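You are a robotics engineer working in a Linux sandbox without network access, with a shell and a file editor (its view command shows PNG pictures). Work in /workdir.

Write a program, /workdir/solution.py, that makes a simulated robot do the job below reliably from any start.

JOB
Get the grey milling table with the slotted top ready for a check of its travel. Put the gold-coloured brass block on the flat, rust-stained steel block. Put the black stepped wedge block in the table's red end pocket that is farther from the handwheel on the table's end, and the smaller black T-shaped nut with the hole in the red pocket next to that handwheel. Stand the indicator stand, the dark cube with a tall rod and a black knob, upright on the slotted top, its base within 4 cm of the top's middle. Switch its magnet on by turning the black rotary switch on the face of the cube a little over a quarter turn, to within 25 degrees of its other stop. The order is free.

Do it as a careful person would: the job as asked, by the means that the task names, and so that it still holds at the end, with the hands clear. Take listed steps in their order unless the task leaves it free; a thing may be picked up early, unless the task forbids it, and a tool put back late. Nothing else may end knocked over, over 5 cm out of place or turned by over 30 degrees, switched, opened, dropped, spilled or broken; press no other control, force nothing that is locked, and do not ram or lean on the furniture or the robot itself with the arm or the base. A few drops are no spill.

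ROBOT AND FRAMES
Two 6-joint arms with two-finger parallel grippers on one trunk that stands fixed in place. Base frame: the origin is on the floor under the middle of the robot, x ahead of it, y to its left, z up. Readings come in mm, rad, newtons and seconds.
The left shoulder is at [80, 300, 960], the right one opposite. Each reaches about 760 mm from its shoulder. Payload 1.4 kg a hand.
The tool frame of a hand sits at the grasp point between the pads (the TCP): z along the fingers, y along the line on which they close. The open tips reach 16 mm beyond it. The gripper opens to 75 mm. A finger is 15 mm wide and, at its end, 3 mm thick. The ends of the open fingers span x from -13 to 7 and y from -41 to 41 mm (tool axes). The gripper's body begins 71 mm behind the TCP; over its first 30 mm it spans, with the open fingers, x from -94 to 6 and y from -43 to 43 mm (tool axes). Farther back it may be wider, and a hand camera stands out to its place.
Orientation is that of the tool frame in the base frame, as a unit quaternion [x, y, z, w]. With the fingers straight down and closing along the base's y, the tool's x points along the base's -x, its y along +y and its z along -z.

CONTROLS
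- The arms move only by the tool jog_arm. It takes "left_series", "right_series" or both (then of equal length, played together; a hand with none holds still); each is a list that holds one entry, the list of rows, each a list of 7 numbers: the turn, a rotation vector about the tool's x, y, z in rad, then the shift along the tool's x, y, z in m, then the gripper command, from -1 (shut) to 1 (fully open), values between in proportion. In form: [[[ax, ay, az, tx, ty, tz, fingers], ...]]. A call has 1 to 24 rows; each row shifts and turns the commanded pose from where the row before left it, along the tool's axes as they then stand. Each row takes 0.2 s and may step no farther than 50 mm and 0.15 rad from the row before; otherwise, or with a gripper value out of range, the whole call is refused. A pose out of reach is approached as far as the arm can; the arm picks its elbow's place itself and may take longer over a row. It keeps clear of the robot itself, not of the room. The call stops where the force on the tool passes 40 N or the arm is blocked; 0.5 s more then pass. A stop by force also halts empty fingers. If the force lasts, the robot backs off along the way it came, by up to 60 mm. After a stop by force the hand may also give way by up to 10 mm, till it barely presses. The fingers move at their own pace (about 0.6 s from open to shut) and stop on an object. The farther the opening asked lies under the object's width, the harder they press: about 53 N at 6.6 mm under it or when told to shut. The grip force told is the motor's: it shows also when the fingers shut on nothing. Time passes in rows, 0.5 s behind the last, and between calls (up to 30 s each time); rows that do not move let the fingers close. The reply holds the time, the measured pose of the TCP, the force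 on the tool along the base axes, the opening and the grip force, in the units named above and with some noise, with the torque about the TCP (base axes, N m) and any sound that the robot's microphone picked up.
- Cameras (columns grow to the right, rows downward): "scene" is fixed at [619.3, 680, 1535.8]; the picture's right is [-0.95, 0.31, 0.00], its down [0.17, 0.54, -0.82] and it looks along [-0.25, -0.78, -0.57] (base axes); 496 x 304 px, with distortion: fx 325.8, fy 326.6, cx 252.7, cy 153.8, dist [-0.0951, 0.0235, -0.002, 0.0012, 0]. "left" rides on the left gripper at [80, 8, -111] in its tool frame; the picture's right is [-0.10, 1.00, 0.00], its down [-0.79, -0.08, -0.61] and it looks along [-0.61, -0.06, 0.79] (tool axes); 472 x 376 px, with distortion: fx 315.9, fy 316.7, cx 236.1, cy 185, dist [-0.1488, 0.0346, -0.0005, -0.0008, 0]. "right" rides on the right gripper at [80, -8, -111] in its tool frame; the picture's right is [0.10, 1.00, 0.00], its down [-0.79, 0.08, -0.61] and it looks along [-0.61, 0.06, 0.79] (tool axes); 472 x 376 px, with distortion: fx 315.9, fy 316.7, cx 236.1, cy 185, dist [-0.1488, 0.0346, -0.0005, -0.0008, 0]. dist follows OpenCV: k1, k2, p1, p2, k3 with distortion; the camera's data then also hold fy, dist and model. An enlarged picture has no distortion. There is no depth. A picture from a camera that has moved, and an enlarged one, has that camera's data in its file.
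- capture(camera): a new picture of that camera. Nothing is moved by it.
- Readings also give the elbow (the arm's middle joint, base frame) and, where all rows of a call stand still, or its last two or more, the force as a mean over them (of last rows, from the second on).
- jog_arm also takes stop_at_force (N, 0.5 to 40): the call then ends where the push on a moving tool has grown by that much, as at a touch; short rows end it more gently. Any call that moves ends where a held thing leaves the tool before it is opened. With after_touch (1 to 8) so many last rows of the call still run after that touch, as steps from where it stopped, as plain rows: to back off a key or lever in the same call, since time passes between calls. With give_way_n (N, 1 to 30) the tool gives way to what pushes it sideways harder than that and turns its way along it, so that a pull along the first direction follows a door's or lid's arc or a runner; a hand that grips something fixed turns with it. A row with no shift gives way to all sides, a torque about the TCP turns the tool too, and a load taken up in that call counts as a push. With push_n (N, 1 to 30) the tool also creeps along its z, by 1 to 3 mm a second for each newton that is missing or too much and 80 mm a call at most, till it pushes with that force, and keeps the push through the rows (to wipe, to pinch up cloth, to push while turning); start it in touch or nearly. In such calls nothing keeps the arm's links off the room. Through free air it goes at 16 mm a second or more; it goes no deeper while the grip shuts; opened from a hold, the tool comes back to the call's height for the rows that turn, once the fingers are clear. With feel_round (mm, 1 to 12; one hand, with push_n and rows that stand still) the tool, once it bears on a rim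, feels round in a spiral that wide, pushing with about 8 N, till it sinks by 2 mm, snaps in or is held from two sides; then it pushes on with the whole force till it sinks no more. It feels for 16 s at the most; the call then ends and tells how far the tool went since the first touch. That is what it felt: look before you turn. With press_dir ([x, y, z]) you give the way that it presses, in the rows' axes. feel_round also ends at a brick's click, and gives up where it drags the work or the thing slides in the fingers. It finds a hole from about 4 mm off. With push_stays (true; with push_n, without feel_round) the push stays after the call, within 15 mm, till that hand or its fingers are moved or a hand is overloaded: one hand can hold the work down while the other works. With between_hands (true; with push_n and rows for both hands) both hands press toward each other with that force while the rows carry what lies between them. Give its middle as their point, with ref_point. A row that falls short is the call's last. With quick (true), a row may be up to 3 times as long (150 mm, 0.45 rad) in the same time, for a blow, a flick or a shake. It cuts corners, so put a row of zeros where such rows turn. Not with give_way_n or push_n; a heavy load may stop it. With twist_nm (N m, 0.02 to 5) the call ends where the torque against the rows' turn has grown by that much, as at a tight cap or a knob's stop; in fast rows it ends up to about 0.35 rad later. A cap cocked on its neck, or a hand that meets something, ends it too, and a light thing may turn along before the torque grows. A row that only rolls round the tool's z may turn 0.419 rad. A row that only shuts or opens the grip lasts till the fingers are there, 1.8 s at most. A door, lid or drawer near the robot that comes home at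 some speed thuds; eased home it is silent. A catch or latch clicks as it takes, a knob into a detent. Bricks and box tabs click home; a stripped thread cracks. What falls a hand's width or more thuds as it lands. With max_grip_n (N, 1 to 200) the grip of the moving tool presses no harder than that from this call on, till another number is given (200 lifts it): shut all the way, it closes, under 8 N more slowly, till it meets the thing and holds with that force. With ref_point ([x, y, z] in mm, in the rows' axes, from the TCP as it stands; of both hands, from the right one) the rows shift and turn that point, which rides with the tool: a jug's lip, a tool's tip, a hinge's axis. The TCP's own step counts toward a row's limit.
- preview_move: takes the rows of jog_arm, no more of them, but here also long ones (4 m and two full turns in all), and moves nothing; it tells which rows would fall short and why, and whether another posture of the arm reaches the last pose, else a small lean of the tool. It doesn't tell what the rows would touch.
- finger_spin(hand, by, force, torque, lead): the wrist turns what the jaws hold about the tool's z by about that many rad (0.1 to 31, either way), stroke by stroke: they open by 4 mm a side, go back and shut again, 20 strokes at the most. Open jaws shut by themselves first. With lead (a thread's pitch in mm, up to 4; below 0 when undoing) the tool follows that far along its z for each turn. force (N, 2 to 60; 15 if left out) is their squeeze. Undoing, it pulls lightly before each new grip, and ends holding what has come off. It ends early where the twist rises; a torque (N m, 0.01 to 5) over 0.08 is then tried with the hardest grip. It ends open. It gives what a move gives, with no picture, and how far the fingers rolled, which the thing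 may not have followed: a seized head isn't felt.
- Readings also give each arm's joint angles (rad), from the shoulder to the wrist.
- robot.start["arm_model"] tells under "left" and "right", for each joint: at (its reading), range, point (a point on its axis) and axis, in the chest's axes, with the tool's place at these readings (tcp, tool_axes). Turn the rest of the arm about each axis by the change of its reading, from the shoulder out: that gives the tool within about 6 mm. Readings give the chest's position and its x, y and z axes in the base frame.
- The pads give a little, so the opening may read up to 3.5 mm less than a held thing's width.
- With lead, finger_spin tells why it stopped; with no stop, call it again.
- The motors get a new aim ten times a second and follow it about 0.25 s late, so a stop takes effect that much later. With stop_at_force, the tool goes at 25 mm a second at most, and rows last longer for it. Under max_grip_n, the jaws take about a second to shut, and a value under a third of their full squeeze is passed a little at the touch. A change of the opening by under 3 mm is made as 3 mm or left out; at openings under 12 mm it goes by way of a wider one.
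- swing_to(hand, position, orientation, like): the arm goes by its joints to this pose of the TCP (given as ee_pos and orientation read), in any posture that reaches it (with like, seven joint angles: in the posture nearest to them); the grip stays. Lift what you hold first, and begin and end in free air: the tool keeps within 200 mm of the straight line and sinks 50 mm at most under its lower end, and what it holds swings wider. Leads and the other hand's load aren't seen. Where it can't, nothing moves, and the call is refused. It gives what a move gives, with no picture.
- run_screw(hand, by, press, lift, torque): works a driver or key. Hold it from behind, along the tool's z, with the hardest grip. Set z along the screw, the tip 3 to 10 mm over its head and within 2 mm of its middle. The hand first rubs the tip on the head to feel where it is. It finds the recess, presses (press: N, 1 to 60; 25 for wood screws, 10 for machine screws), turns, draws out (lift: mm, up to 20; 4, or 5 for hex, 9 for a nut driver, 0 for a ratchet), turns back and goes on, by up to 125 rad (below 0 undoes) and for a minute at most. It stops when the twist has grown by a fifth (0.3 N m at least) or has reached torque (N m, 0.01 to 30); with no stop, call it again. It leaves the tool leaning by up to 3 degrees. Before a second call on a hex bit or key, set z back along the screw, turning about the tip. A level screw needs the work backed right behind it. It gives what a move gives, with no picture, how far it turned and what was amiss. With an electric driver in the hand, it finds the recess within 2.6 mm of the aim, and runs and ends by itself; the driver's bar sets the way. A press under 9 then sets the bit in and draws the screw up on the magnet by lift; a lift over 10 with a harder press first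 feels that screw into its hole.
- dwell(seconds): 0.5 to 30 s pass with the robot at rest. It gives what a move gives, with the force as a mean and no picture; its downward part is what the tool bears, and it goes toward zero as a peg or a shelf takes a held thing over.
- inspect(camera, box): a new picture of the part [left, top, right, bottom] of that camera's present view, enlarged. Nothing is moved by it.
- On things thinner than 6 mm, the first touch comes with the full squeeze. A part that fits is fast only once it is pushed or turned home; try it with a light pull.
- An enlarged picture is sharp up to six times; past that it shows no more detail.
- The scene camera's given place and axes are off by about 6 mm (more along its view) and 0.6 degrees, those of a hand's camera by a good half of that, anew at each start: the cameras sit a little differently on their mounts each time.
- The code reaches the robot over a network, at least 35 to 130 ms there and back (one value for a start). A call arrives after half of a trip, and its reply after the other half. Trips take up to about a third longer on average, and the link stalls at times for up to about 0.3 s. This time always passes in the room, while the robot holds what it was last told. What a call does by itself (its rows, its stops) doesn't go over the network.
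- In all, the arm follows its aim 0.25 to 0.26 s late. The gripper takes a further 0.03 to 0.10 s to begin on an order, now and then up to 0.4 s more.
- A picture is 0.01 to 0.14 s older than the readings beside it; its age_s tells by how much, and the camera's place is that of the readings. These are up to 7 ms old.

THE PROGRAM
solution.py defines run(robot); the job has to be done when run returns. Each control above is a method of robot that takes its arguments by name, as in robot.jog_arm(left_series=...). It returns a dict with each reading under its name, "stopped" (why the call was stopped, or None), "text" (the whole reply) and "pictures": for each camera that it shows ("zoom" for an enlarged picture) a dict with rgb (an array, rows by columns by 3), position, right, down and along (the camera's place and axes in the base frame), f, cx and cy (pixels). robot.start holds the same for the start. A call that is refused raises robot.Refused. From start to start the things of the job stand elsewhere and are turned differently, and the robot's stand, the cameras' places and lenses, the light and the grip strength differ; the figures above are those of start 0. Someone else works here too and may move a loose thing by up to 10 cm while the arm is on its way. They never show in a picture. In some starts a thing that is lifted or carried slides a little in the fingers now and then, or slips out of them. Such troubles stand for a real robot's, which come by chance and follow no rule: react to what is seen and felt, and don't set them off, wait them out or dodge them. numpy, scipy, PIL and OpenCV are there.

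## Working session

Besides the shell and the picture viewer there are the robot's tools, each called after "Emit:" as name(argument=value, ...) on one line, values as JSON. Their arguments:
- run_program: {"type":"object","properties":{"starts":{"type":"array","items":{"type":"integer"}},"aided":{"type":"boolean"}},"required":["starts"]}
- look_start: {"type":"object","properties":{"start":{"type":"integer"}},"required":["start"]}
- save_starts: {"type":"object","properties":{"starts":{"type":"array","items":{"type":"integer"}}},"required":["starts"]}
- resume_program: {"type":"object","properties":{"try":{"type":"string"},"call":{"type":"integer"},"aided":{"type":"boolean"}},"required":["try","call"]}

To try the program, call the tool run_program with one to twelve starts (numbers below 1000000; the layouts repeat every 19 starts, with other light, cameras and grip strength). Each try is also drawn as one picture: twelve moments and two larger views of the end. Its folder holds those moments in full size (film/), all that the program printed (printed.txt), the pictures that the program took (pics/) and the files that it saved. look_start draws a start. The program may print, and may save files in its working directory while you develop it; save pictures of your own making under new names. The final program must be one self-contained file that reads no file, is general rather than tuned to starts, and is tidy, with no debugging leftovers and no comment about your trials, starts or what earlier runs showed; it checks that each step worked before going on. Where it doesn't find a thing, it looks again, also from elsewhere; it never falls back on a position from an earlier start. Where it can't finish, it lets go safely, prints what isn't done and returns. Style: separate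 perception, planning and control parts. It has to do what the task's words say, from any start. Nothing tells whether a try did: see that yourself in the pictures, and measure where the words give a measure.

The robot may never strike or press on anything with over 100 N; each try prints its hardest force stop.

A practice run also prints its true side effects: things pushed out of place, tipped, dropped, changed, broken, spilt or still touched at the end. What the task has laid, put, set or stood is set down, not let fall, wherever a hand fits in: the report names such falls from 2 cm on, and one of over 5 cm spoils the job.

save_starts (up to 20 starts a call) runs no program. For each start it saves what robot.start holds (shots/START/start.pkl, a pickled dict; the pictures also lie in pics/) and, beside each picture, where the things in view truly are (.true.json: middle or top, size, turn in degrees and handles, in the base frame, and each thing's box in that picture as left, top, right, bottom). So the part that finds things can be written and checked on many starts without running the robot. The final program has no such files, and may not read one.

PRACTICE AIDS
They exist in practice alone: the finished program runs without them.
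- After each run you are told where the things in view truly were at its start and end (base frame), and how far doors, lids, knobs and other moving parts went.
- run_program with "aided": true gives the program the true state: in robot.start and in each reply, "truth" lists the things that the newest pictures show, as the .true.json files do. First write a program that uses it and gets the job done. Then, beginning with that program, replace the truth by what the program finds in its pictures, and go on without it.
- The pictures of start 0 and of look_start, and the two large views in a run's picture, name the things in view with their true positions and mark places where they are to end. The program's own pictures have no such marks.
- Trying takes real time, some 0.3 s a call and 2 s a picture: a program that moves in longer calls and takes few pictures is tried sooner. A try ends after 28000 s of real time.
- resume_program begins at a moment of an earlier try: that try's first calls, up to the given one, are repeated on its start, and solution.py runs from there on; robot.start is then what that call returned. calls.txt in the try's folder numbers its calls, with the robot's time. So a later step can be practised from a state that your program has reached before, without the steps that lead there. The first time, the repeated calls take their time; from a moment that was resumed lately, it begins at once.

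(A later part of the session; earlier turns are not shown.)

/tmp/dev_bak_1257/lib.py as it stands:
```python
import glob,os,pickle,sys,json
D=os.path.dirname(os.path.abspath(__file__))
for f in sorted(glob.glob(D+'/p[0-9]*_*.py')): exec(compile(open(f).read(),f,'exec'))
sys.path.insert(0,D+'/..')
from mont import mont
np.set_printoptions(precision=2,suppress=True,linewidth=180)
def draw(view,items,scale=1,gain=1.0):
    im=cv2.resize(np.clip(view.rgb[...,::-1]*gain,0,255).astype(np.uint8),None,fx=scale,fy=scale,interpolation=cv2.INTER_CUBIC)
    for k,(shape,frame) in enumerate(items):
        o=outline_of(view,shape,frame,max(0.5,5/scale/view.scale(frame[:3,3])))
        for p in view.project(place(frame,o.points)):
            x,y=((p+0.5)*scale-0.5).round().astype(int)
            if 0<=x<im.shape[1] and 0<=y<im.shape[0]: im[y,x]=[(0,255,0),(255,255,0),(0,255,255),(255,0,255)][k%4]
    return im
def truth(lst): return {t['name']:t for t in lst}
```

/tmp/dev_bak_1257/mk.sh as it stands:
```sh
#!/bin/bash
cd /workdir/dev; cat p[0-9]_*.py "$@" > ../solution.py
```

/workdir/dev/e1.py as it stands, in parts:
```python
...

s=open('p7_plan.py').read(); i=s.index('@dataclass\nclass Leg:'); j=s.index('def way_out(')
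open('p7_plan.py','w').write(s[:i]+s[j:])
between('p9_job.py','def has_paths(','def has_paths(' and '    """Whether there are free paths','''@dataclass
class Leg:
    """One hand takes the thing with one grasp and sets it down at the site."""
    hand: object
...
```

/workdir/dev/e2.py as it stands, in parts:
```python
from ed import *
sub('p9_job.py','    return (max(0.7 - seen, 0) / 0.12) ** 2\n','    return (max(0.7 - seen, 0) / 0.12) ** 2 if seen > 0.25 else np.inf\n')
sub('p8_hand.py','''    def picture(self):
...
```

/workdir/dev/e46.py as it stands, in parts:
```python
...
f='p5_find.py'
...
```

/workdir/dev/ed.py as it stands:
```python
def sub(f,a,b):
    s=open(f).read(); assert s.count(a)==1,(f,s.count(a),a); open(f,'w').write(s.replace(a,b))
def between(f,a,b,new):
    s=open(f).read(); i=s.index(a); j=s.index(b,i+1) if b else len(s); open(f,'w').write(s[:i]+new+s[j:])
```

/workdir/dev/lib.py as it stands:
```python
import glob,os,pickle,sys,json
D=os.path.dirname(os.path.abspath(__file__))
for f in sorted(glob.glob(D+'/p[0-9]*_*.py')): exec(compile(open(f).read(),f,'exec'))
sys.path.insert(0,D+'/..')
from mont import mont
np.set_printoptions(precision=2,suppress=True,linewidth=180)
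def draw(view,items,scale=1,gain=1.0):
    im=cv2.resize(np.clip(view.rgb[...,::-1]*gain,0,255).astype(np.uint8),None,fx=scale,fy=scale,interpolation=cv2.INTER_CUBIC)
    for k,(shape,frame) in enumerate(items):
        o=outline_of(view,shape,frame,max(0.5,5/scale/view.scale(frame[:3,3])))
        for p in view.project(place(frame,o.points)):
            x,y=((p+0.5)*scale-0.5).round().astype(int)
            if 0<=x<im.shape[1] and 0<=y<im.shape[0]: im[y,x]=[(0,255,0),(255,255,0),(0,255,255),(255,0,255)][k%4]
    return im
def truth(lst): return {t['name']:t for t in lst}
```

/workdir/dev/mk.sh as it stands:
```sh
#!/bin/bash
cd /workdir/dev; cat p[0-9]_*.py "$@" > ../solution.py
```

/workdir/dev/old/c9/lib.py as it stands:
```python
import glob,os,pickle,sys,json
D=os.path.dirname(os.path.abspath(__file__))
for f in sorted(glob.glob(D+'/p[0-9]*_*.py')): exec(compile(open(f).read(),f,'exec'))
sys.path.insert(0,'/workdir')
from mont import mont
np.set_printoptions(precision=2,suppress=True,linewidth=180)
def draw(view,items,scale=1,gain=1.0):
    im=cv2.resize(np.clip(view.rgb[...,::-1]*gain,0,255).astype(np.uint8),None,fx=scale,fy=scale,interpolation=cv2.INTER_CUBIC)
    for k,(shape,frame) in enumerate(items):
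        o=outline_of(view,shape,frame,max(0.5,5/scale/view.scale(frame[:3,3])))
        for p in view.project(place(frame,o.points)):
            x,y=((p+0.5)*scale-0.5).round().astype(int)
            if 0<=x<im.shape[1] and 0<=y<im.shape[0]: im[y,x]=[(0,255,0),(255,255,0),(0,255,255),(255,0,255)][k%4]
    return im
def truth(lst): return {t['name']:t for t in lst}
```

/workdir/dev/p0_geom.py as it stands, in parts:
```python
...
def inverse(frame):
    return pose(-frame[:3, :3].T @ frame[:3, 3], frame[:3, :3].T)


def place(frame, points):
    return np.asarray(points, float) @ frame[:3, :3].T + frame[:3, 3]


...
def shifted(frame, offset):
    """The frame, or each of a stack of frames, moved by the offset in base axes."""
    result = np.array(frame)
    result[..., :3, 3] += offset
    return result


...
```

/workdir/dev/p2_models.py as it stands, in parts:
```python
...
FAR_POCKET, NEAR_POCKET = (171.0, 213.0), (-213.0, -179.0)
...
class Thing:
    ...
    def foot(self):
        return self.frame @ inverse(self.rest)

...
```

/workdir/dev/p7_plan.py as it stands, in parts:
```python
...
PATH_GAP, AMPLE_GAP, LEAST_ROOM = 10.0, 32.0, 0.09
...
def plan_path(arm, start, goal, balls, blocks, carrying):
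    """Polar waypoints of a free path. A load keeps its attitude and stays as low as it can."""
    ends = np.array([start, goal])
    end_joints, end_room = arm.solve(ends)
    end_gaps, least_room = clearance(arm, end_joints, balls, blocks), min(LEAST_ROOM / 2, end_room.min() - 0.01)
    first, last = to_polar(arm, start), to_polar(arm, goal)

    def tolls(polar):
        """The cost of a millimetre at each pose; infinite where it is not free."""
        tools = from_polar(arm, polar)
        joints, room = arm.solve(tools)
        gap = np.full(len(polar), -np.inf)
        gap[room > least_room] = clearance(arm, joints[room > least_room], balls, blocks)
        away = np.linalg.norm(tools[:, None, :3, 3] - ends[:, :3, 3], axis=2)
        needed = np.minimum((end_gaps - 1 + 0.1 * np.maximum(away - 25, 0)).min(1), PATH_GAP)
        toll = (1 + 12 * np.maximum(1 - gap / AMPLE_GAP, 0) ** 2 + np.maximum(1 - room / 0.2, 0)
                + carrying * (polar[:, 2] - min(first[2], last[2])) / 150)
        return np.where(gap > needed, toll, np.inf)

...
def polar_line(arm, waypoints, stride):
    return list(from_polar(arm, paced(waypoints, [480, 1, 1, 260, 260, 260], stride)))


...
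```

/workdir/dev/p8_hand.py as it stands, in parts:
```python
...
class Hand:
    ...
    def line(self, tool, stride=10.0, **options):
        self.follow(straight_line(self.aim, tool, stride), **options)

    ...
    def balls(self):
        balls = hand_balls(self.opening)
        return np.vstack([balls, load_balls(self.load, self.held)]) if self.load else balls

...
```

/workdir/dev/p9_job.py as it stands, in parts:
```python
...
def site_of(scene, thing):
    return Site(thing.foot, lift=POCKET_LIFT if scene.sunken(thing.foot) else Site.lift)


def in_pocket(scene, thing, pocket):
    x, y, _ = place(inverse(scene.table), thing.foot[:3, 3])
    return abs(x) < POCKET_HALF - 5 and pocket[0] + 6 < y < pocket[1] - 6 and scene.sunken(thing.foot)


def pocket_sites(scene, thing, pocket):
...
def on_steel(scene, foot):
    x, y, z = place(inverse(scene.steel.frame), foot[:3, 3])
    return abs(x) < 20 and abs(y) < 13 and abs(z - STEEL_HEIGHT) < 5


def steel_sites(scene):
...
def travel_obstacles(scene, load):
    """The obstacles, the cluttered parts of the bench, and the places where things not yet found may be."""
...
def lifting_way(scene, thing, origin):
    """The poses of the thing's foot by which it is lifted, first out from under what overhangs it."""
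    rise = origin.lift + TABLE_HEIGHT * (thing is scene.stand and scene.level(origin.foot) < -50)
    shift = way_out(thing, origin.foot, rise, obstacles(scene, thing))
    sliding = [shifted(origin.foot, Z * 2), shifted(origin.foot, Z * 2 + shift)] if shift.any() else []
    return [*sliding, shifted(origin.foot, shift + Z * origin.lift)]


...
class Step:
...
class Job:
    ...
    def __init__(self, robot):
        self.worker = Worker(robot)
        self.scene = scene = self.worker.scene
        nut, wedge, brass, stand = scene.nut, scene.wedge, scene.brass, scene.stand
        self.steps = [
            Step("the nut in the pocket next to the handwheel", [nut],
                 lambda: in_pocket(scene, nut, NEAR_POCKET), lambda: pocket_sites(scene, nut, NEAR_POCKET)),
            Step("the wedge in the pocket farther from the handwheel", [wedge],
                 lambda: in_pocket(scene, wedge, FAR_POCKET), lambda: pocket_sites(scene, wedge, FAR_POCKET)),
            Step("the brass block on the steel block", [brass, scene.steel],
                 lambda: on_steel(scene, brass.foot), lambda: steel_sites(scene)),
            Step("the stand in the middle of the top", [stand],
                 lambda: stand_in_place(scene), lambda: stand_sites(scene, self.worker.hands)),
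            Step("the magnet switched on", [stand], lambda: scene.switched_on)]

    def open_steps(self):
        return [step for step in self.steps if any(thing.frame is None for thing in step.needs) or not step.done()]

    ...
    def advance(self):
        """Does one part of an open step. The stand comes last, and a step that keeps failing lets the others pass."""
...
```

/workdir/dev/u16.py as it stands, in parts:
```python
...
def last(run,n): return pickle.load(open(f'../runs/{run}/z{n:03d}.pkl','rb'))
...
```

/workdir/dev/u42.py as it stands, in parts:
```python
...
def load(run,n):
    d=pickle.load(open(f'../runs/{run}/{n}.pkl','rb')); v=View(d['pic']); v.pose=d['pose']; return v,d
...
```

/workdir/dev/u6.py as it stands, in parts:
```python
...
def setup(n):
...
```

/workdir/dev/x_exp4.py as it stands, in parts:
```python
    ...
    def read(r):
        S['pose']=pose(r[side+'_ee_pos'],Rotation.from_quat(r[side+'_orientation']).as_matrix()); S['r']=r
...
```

View /workdir/v/a.png

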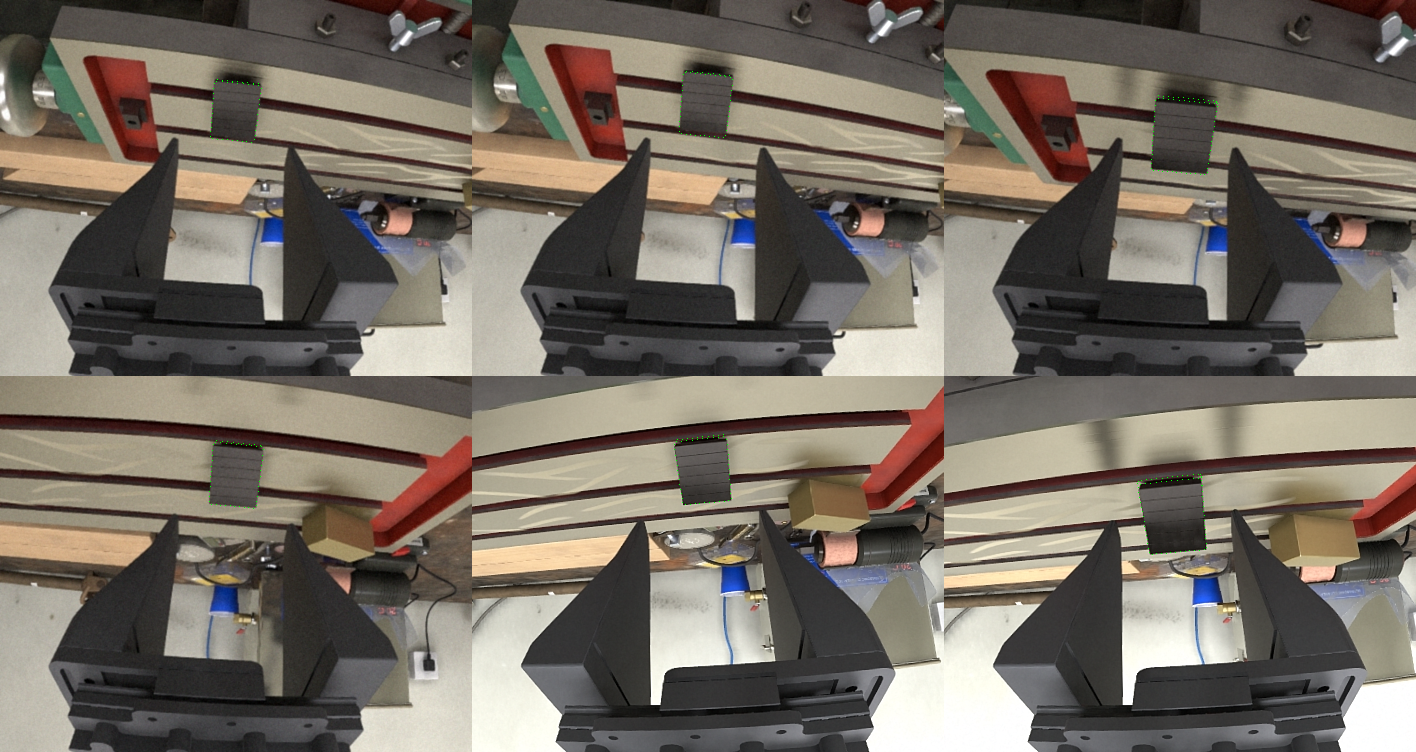

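```bash
cd /workdir/dev; cat > u54.py <<'EOF'
from u6 import *
import matplotlib; matplotlib.use('Agg')
EOF
python u54.py 2>&1 | tail -1; cat > u54.py <<'EOF'
from u6 import *
def paths(job):
    sc=job.scene; out=[]; w=job.worker; st={}
    def take(hand,thing,g): st.update(thing=thing,g=g)
    def set_down(hand,site):
        thing,g=st['thing'],st['g']; h=copy.copy(hand); h.load,h.grasp,h.opening=thing,g,g.width; origin=site_of(sc,thing)
        if thing is not sc.stand:
            wp=plan_path(h.arm,lifting_way(sc,thing,origin)[-1]@g.tool,shifted(site.foot,Z*site.lift)@g.tool,h.balls(),travel_obstacles(sc,thing),True)
            P=np.array([place(inverse(sc.table),(t@inverse(g.tool))[:3,3]) for t in polar_line(h.arm,wp,8)])
            out.append((thing.name[:3],hand.side[0],P))
        thing.rest=thing.next_rest; thing.frame=site.foot@thing.rest
    def sw(hand,g): sc.switch_turned=2; sc.switch_felt=True
    w.heave=set_down; w.take,w.set_down,w.lift,w.turn_switch=take,set_down,lambda h:0,sw
    if not any(1 for _ in [0]): pass
    while any(s in job.open_steps() for s in job.steps[:3]): job.advance()
    return out
if __name__=='__main__':
  res={}
  for n in map(int,sys.argv[2:]):
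    res[n]=paths(setup(n)); print(n,*['%s:%s x[%d,%d] zmax %d |'%(a,b,P[:,0].min(),P[:,0].max(),P[:,2].max()) for a,b,P in res[n]],flush=True)
  pickle.dump(res,open('/tmp/paths%s.pkl'%sys.argv[1],'wb'))
EOF
export OMP_NUM_THREADS=1; python u54.py a $(seq 0 9) > /tmp/a.txt & python u54.py b $(seq 10 18) > /tmp/b.txt; wait; cat /tmp/a.txt /tmp/b.txt
cat > u55.py <<'EOF'
from lib import *
res={}
for k in 'ab': res.update(pickle.load(open('/tmp/paths%s.pkl'%k,'rb')))
ims=[]
for name in ('T-n','wed','bra'):
    im=np.full((400,1400,3),255,np.uint8); f=lambda p:(int(500+1.8*p[1]),int(110-1.0*p[0]*1.2))
    cv2.rectangle(im,f((85,-225)),f((-85,225)),(0,0,0)); cv2.line(im,f((-150,-260)),f((-150,480)),(0,0,0))
    for n,L in res.items():
        for a,b,P in L:
            if a==name:
                for p in P: cv2.circle(im,f(p),2,(int(np.clip(255-(p[2]-20)*5,0,255)),0,int(np.clip((p[2]-20)*5,0,255))),-1)
    ims.append(im[:320])
cv2.imwrite('/workdir/v/a.png',np.vstack(ims))
EOF
python u55.py
```

```text
ModuleNotFoundError: No module named 'matplotlib'
0 T-n:r x[-28,-25] zmax 25 | T-n:r x[-25,0] zmax 37 | wed:r x[-48,-24] zmax 57 | bra:l x[-133,-30] zmax 43 |
1 T-n:r x[-28,-25] zmax 25 | T-n:r x[-25,0] zmax 37 | wed:l x[-28,1] zmax 57 | bra:l x[-144,-30] zmax 34 |
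2 T-n:r x[-28,0] zmax 37 | wed:r x[-26,0] zmax 39 | bra:r x[-125,58] zmax 49 |
3 T-n:r x[-70,0] zmax 37 | wed:r x[-22,19] zmax 55 | bra:l x[-99,-31] zmax 37 |
4 T-n:r x[0,67] zmax 37 | wed:r x[0,28] zmax 54 | bra:r x[-146,-49] zmax 33 |
5 T-n:r x[-75,-25] zmax 25 | T-n:r x[-25,0] zmax 37 | wed:r x[-48,26] zmax 57 | bra:l x[-125,19] zmax 52 |
6 T-n:r x[-25,32] zmax 25 | T-n:r x[-25,0] zmax 37 | wed:l x[-25,0] zmax 57 | bra:l x[-85,-58] zmax 37 |
7 T-n:r x[-28,-25] zmax 25 | T-n:r x[-25,0] zmax 37 | wed:r x[-48,-25] zmax 57 | bra:l x[-156,-30] zmax 47 |
8 T-n:r x[0,22] zmax 37 | wed:r x[-25,-15] zmax 54 | bra:r x[-89,42] zmax 49 |
9 T-n:r x[0,21] zmax 37 | wed:r x[-48,24] zmax 55 | bra:l x[-129,23] zmax 47 |
10 T-n:r x[-25,23] zmax 25 | T-n:r x[-25,0] zmax 37 | wed:r x[-51,22] zmax 37 | bra:l x[-118,25] zmax 57 |
11 T-n:r x[-65,-48] zmax 37 | bra:r x[-140,-34] zmax 37 | wed:r x[-25,20] zmax 25 | wed:r x[-24,0] zmax 37 |
12 T-n:r x[-28,-25] zmax 25 | T-n:r x[-25,0] zmax 37 | wed:r x[-48,-25] zmax 57 | bra:r x[-124,-30] zmax 53 |
13 T-n:r x[0,23] zmax 37 | wed:r x[-48,19] zmax 55 | bra:l x[-115,28] zmax 50 |
14 T-n:r x[-70,0] zmax 37 | wed:r x[-68,-29] zmax 53 | bra:r x[-119,-7] zmax 45 |
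15 T-n:r x[0,17] zmax 37 | wed:l x[0,27] zmax 56 | bra:l x[-43,-19] zmax 56 |
16 T-n:r x[-67,-25] zmax 25 | T-n:r x[-25,0] zmax 37 | wed:l x[-27,1] zmax 56 | bra:l x[-88,29] zmax 53 |
17 T-n:r x[-28,-25] zmax 25 | T-n:r x[-25,0] zmax 37 | wed:r x[-48,-25] zmax 57 | bra:l x[-156,-30] zmax 47 |
18 T-n:r x[-28,-25] zmax 25 | T-n:r x[-24,0] zmax 37 | wed:r x[-48,-25] zmax 57 | bra:r x[-104,-29] zmax 49 |
```

View /workdir/v/a.png

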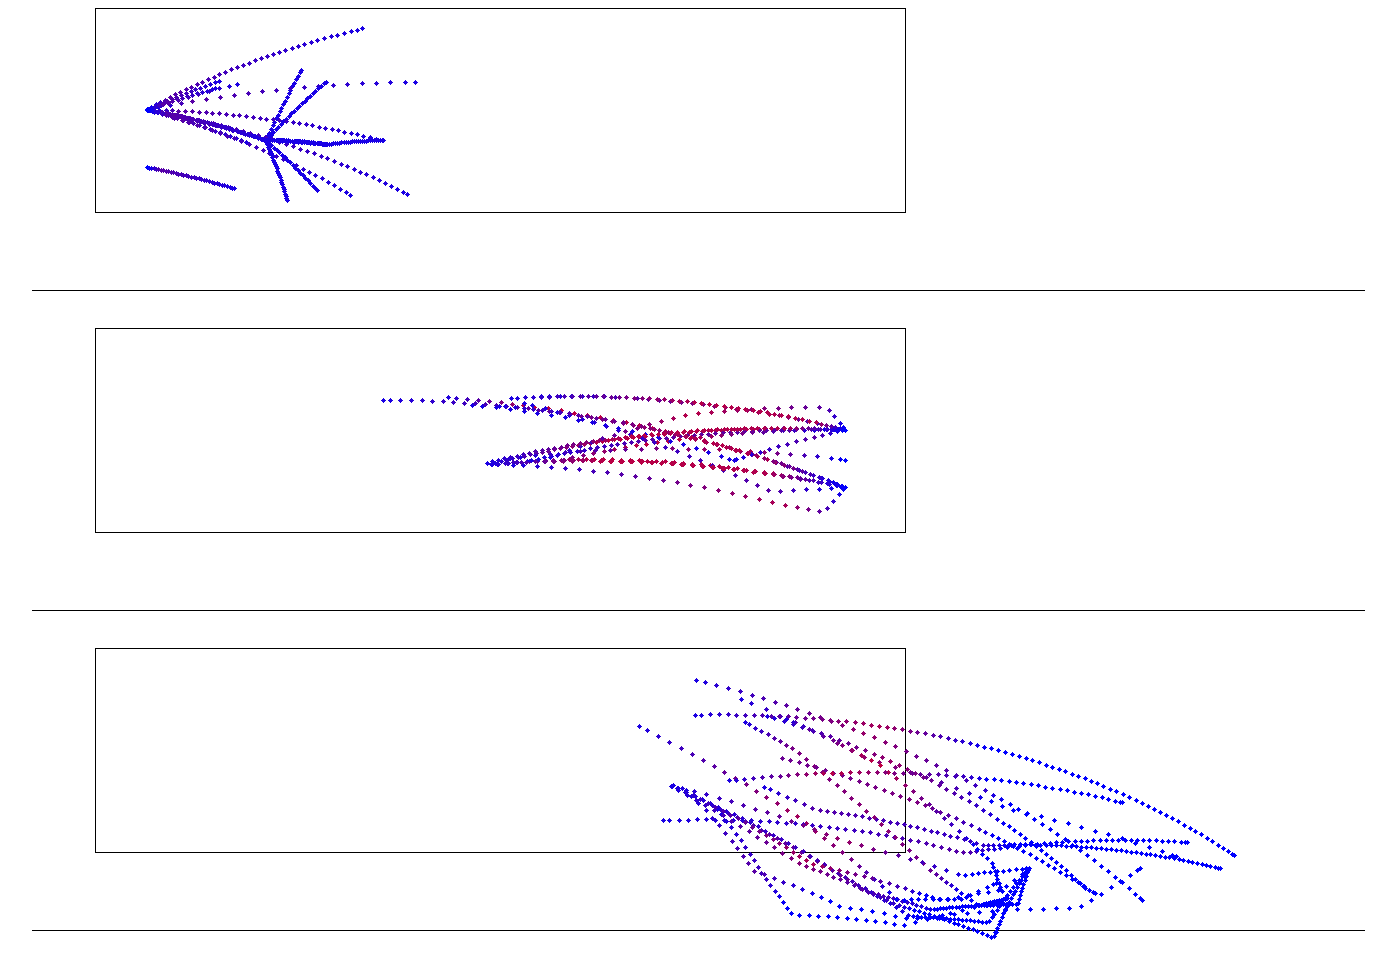

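```bash
cd /workdir/dev; cat > e4.py <<'EOF'
from ed import *
sub('p7_plan.py','''        toll = (1 + 12 * np.maximum(1 - gap / AMPLE_GAP, 0) ** 2 + np.maximum(1 - room / 0.2, 0)
                + carrying * (polar[:, 2] - min(first[2], last[2])) / 150)
''','''        beyond = polar - np.minimum(first, last)
        toll = (1 + 12 * np.maximum(1 - gap / AMPLE_GAP, 0) ** 2 + np.maximum(1 - room / 0.2, 0)
                + carrying * (beyond[:, 2] / 150 + np.maximum(-beyond[:, 1], 0) / 10))
''')
sub('p7_plan.py','''A load keeps its attitude and stays as low as it can."""''','''A load keeps its attitude, and stays low and off the bench's front edge."""''')
w='''            Step("the wedge in the pocket farther from the handwheel", [wedge],
                 lambda: in_pocket(scene, wedge, FAR_POCKET), lambda: pocket_sites(scene, wedge, FAR_POCKET)),
'''
b='''            Step("the brass block on the steel block", [brass, scene.steel],
                 lambda: on_steel(scene, brass.foot), lambda: steel_sites(scene)),
'''
sub('p9_job.py',w+b,b+w)
EOF
PYTHONPATH=. python e4.py; export OMP_NUM_THREADS=1; (python u54.py a $(seq 0 9); python u6.py $(seq 0 9)) > /tmp/a.txt & (python u54.py b $(seq 10 18); python u6.py $(seq 10 18)) > /tmp/b.txt; wait; cat /tmp/a.txt /tmp/b.txt | grep zmax;  cat /tmp/a.txt /tmp/b.txt | grep -v zmax; python u55.py
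```

```text
0 T-n:r x[-28,-25] zmax 25 | T-n:r x[-25,0] zmax 37 | bra:l x[-99,-29] zmax 31 | wed:r x[-48,-24] zmax 37 |
1 T-n:r x[-28,-25] zmax 25 | T-n:r x[-25,0] zmax 37 | bra:l x[-99,-29] zmax 33 | wed:l x[-28,1] zmax 38 |
2 T-n:r x[-28,0] zmax 37 | bra:r x[-125,58] zmax 30 | wed:r x[-26,0] zmax 37 |
3 T-n:r x[-70,0] zmax 37 | bra:l x[-99,-30] zmax 34 | wed:l x[-23,1] zmax 39 |
4 T-n:r x[0,67] zmax 37 | bra:r x[-130,-48] zmax 33 | wed:r x[0,28] zmax 37 |
5 T-n:r x[-75,-25] zmax 25 | T-n:r x[-25,0] zmax 37 | bra:l x[-111,19] zmax 39 | wed:r x[-48,26] zmax 37 |
6 T-n:r x[-25,32] zmax 25 | T-n:r x[-25,0] zmax 37 | bra:l x[-76,-52] zmax 37 | wed:l x[-24,0] zmax 24 |
7 T-n:r x[-28,-25] zmax 25 | T-n:r x[-25,0] zmax 37 | bra:l x[-99,-29] zmax 33 | wed:r x[-48,-25] zmax 24 |
8 T-n:r x[0,22] zmax 37 | bra:r x[-89,42] zmax 32 | wed:r x[-25,-15] zmax 37 |
9 T-n:r x[0,21] zmax 37 | bra:l x[-124,22] zmax 36 | wed:r x[-48,24] zmax 24 |
10 T-n:r x[-25,23] zmax 25 | T-n:r x[-25,0] zmax 37 | bra:l x[-118,25] zmax 32 | wed:r x[-48,22] zmax 24 |
11 T-n:r x[-65,-48] zmax 37 | bra:r x[-111,-32] zmax 77 | wed:r x[-25,20] zmax 25 | wed:r x[-24,0] zmax 37 |
12 T-n:r x[-28,-25] zmax 25 | T-n:r x[-25,0] zmax 37 | bra:r x[-105,-29] zmax 24 | wed:r x[-48,-25] zmax 24 |
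13 T-n:r x[0,23] zmax 37 | bra:l x[-115,28] zmax 37 | wed:r x[-48,19] zmax 37 |
14 T-n:r x[-70,0] zmax 37 | bra:r x[-119,-7] zmax 37 | wed:r x[-48,-27] zmax 37 |
15 T-n:r x[0,17] zmax 37 | bra:l x[-43,-19] zmax 37 | wed:l x[0,27] zmax 37 |
16 T-n:r x[-67,-25] zmax 25 | T-n:r x[-25,0] zmax 37 | bra:l x[-88,29] zmax 36 | wed:l x[-27,1] zmax 38 |
17 T-n:r x[-28,-25] zmax 25 | T-n:r x[-25,0] zmax 37 | bra:l x[-99,-29] zmax 33 | wed:r x[-48,-25] zmax 24 |
18 T-n:r x[-28,-25] zmax 25 | T-n:r x[-24,0] zmax 37 | bra:r x[-104,-29] zmax 33 | wed:r x[-48,-25] zmax 24 |
0 T-n:r22/t27>(-26,-130,-120) T-n:r12/t35>(0,-196,180) bra:l25/t48>(-99,294,180) wed:r17/t48>(-48,192,-10) ind:l12/t85>(0,-4,-130) sw:l 10
1 T-n:r22/t39>(-26,-130,-120) T-n:r12/t42>(0,-196,180) bra:l25/t48>(-99,294,-165) wed:l17/t60>(0,192,-160) ind:l12/t85>(0,-4,-130) sw:l 13
2 T-n:r12/t42>(0,-196,0) bra:r50/t51/s12>(-125,357,57) wed:r25/t45>(0,192,180) ind:r12/t85>(0,-4,-90) sw:r 9
3 T-n:r12/t28>(0,-196,0) bra:l25/t45>(-99,400,161) wed:l25/t57>(0,192,0) ind:l12/t85>(0,-4,-130) sw:l 6
4 T-n:r12/t35>(0,-196,180) bra:r25/t28>(-127,277,84) wed:r17/t42>(0,192,170) ind:r12/t75>(0,-4,-100) sw:r 7
5 T-n:r22/t39>(-26,-130,60) T-n:r12/t42>(0,-196,0) bra:l50/t51>(-111,276,175) wed:r25/t60>(-48,192,10) ind:l12/t85>(0,-4,-120) sw:l 9
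6 T-n:r22/t35>(-26,-130,-120) T-n:r12/t35>(0,-196,180) bra:l25/t42>(-77,382,-137) wed:l25/t42>(0,192,0) ind:l12/t75>(0,-4,-80) sw:r 13
7 T-n:r22/t39>(-26,-130,-40) T-n:r12/t39>(0,-196,0) bra:l25/t54>(-99,294,-165) wed:r17/t51>(-48,192,-20) ind:l12/t95>(-14,10,-130) sw:l 9
8 T-n:r12/t42>(0,-196,0) bra:r25/t51>(-89,376,146) wed:r25/t51>(-25,192,0) ind:l12/t85>(0,130,-120) ind:r12/t75>(0,-4,-100) sw:r 8
9 T-n:r12/t39>(0,-196,0) bra:l25/t57>(-124,282,7) wed:r17/t48>(-48,192,-20) ind:l12/t85>(0,130,-20) ind:r12/t75>(0,-4,-70) sw:r 8
10 T-n:r22/t42>(-26,-130,-120) T-n:r12/t42>(0,-196,180) bra:l25/t48>(-118,279,-110) wed:r17/t60>(-48,192,-80) ind:l12/t85>(0,-4,-120) sw:l 11
11 T-n:r22/t35>(-48,-196,10) bra:r50/t28>(-99,356,40) wed:r25/t35>(-26,130,160) ind:r12/t75>(0,-4,-100) wed:r25/t35>(0,192,180) sw:r 29
12 T-n:r22/t39>(-26,-65,-40) T-n:r12/t39>(0,-196,0) bra:r25/t35>(-99,294,-15) wed:r17/t45>(-48,192,-20) ind:r12/t85>(0,-4,-100) sw:r 8
13 T-n:r12/t28>(0,-196,0) bra:l50/t35>(-115,325,-56) wed:r17/t48>(-48,192,170) ind:l12/t75>(0,-4,-130) sw:l 6
14 T-n:r12/t35>(0,-196,0) bra:r25/t45>(-120,331,-12) wed:r25/t42>(-48,192,180) ind:l12/t95>(0,130,20) ind:r12/t75>(0,-4,-60) sw:r 8
15 T-n:r12/t35>(0,-196,180) bra:l25/t39>(-44,346,61) wed:l17/t54>(0,192,10) ind:l12/t75>(0,-4,-130) sw:l 6
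16 T-n:r22/t39>(-26,-130,60) T-n:r12/t42>(0,-196,0) bra:l25/t57>(-88,408,29) wed:l17/t60>(0,192,-160) ind:l12/t85>(0,-4,-130) sw:l 13
17 T-n:r22/t39>(-26,-130,-40) T-n:r12/t39>(0,-196,0) bra:l25/t54>(-99,294,-165) wed:r17/t51>(-48,192,-20) ind:l12/t95>(-14,10,-130) sw:l 9
18 T-n:r22/t39>(-26,-130,-140) T-n:r12/t35>(0,-196,180) bra:r25/t42>(-99,294,-45) wed:r17/t48>(-48,192,-20) ind:l12/t85>(0,130,-100) ind:r12/t75>(0,-4,-100) sw:r 11
```

View /workdir/v/a.png

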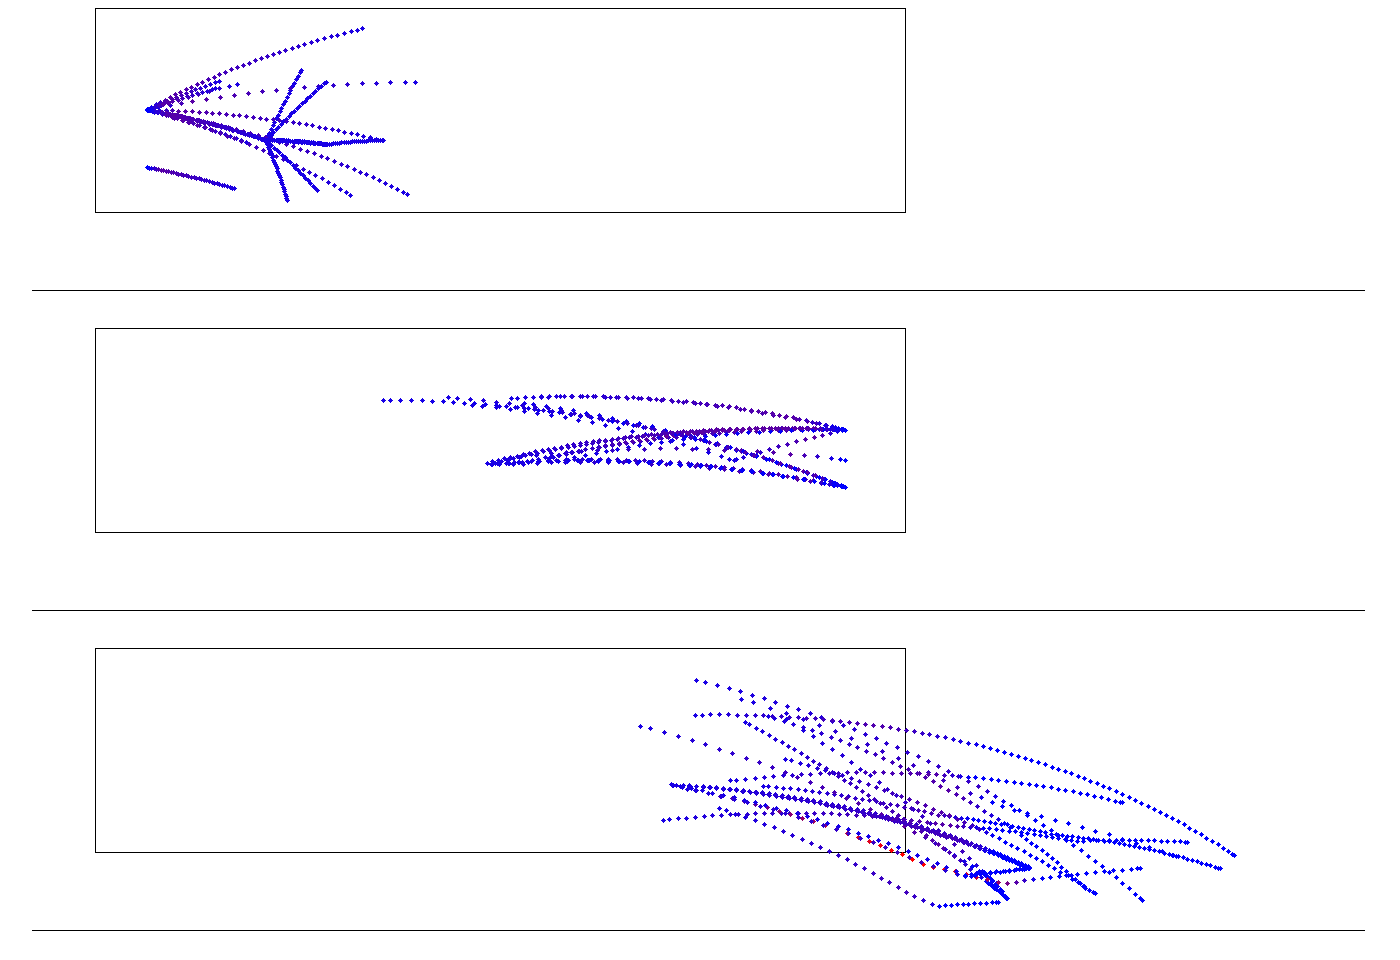

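```bash
cd /workdir/dev; ./mk.sh; awk 'length>120{print FILENAME": "FNR}' ../solution.py; python - <<'EOF'
import ast,re,collections
s=open('/workdir/solution.py').read(); t=ast.parse(s)
names=[n.name for n in ast.walk(t) if isinstance(n,(ast.FunctionDef,ast.ClassDef))]
names+=[x.id for n in t.body if isinstance(n,ast.Assign) for tg in n.targets for x in ast.walk(tg) if isinstance(x,ast.Name)]
w=collections.Counter(re.findall(r'\w+',s)); print([n for n in names if w[n]<2 and not n.startswith('__')], len(s.split('\n')))
EOF
cp ../solution.py old/solution_c9a.py
```

```text
['run'] 2467
```

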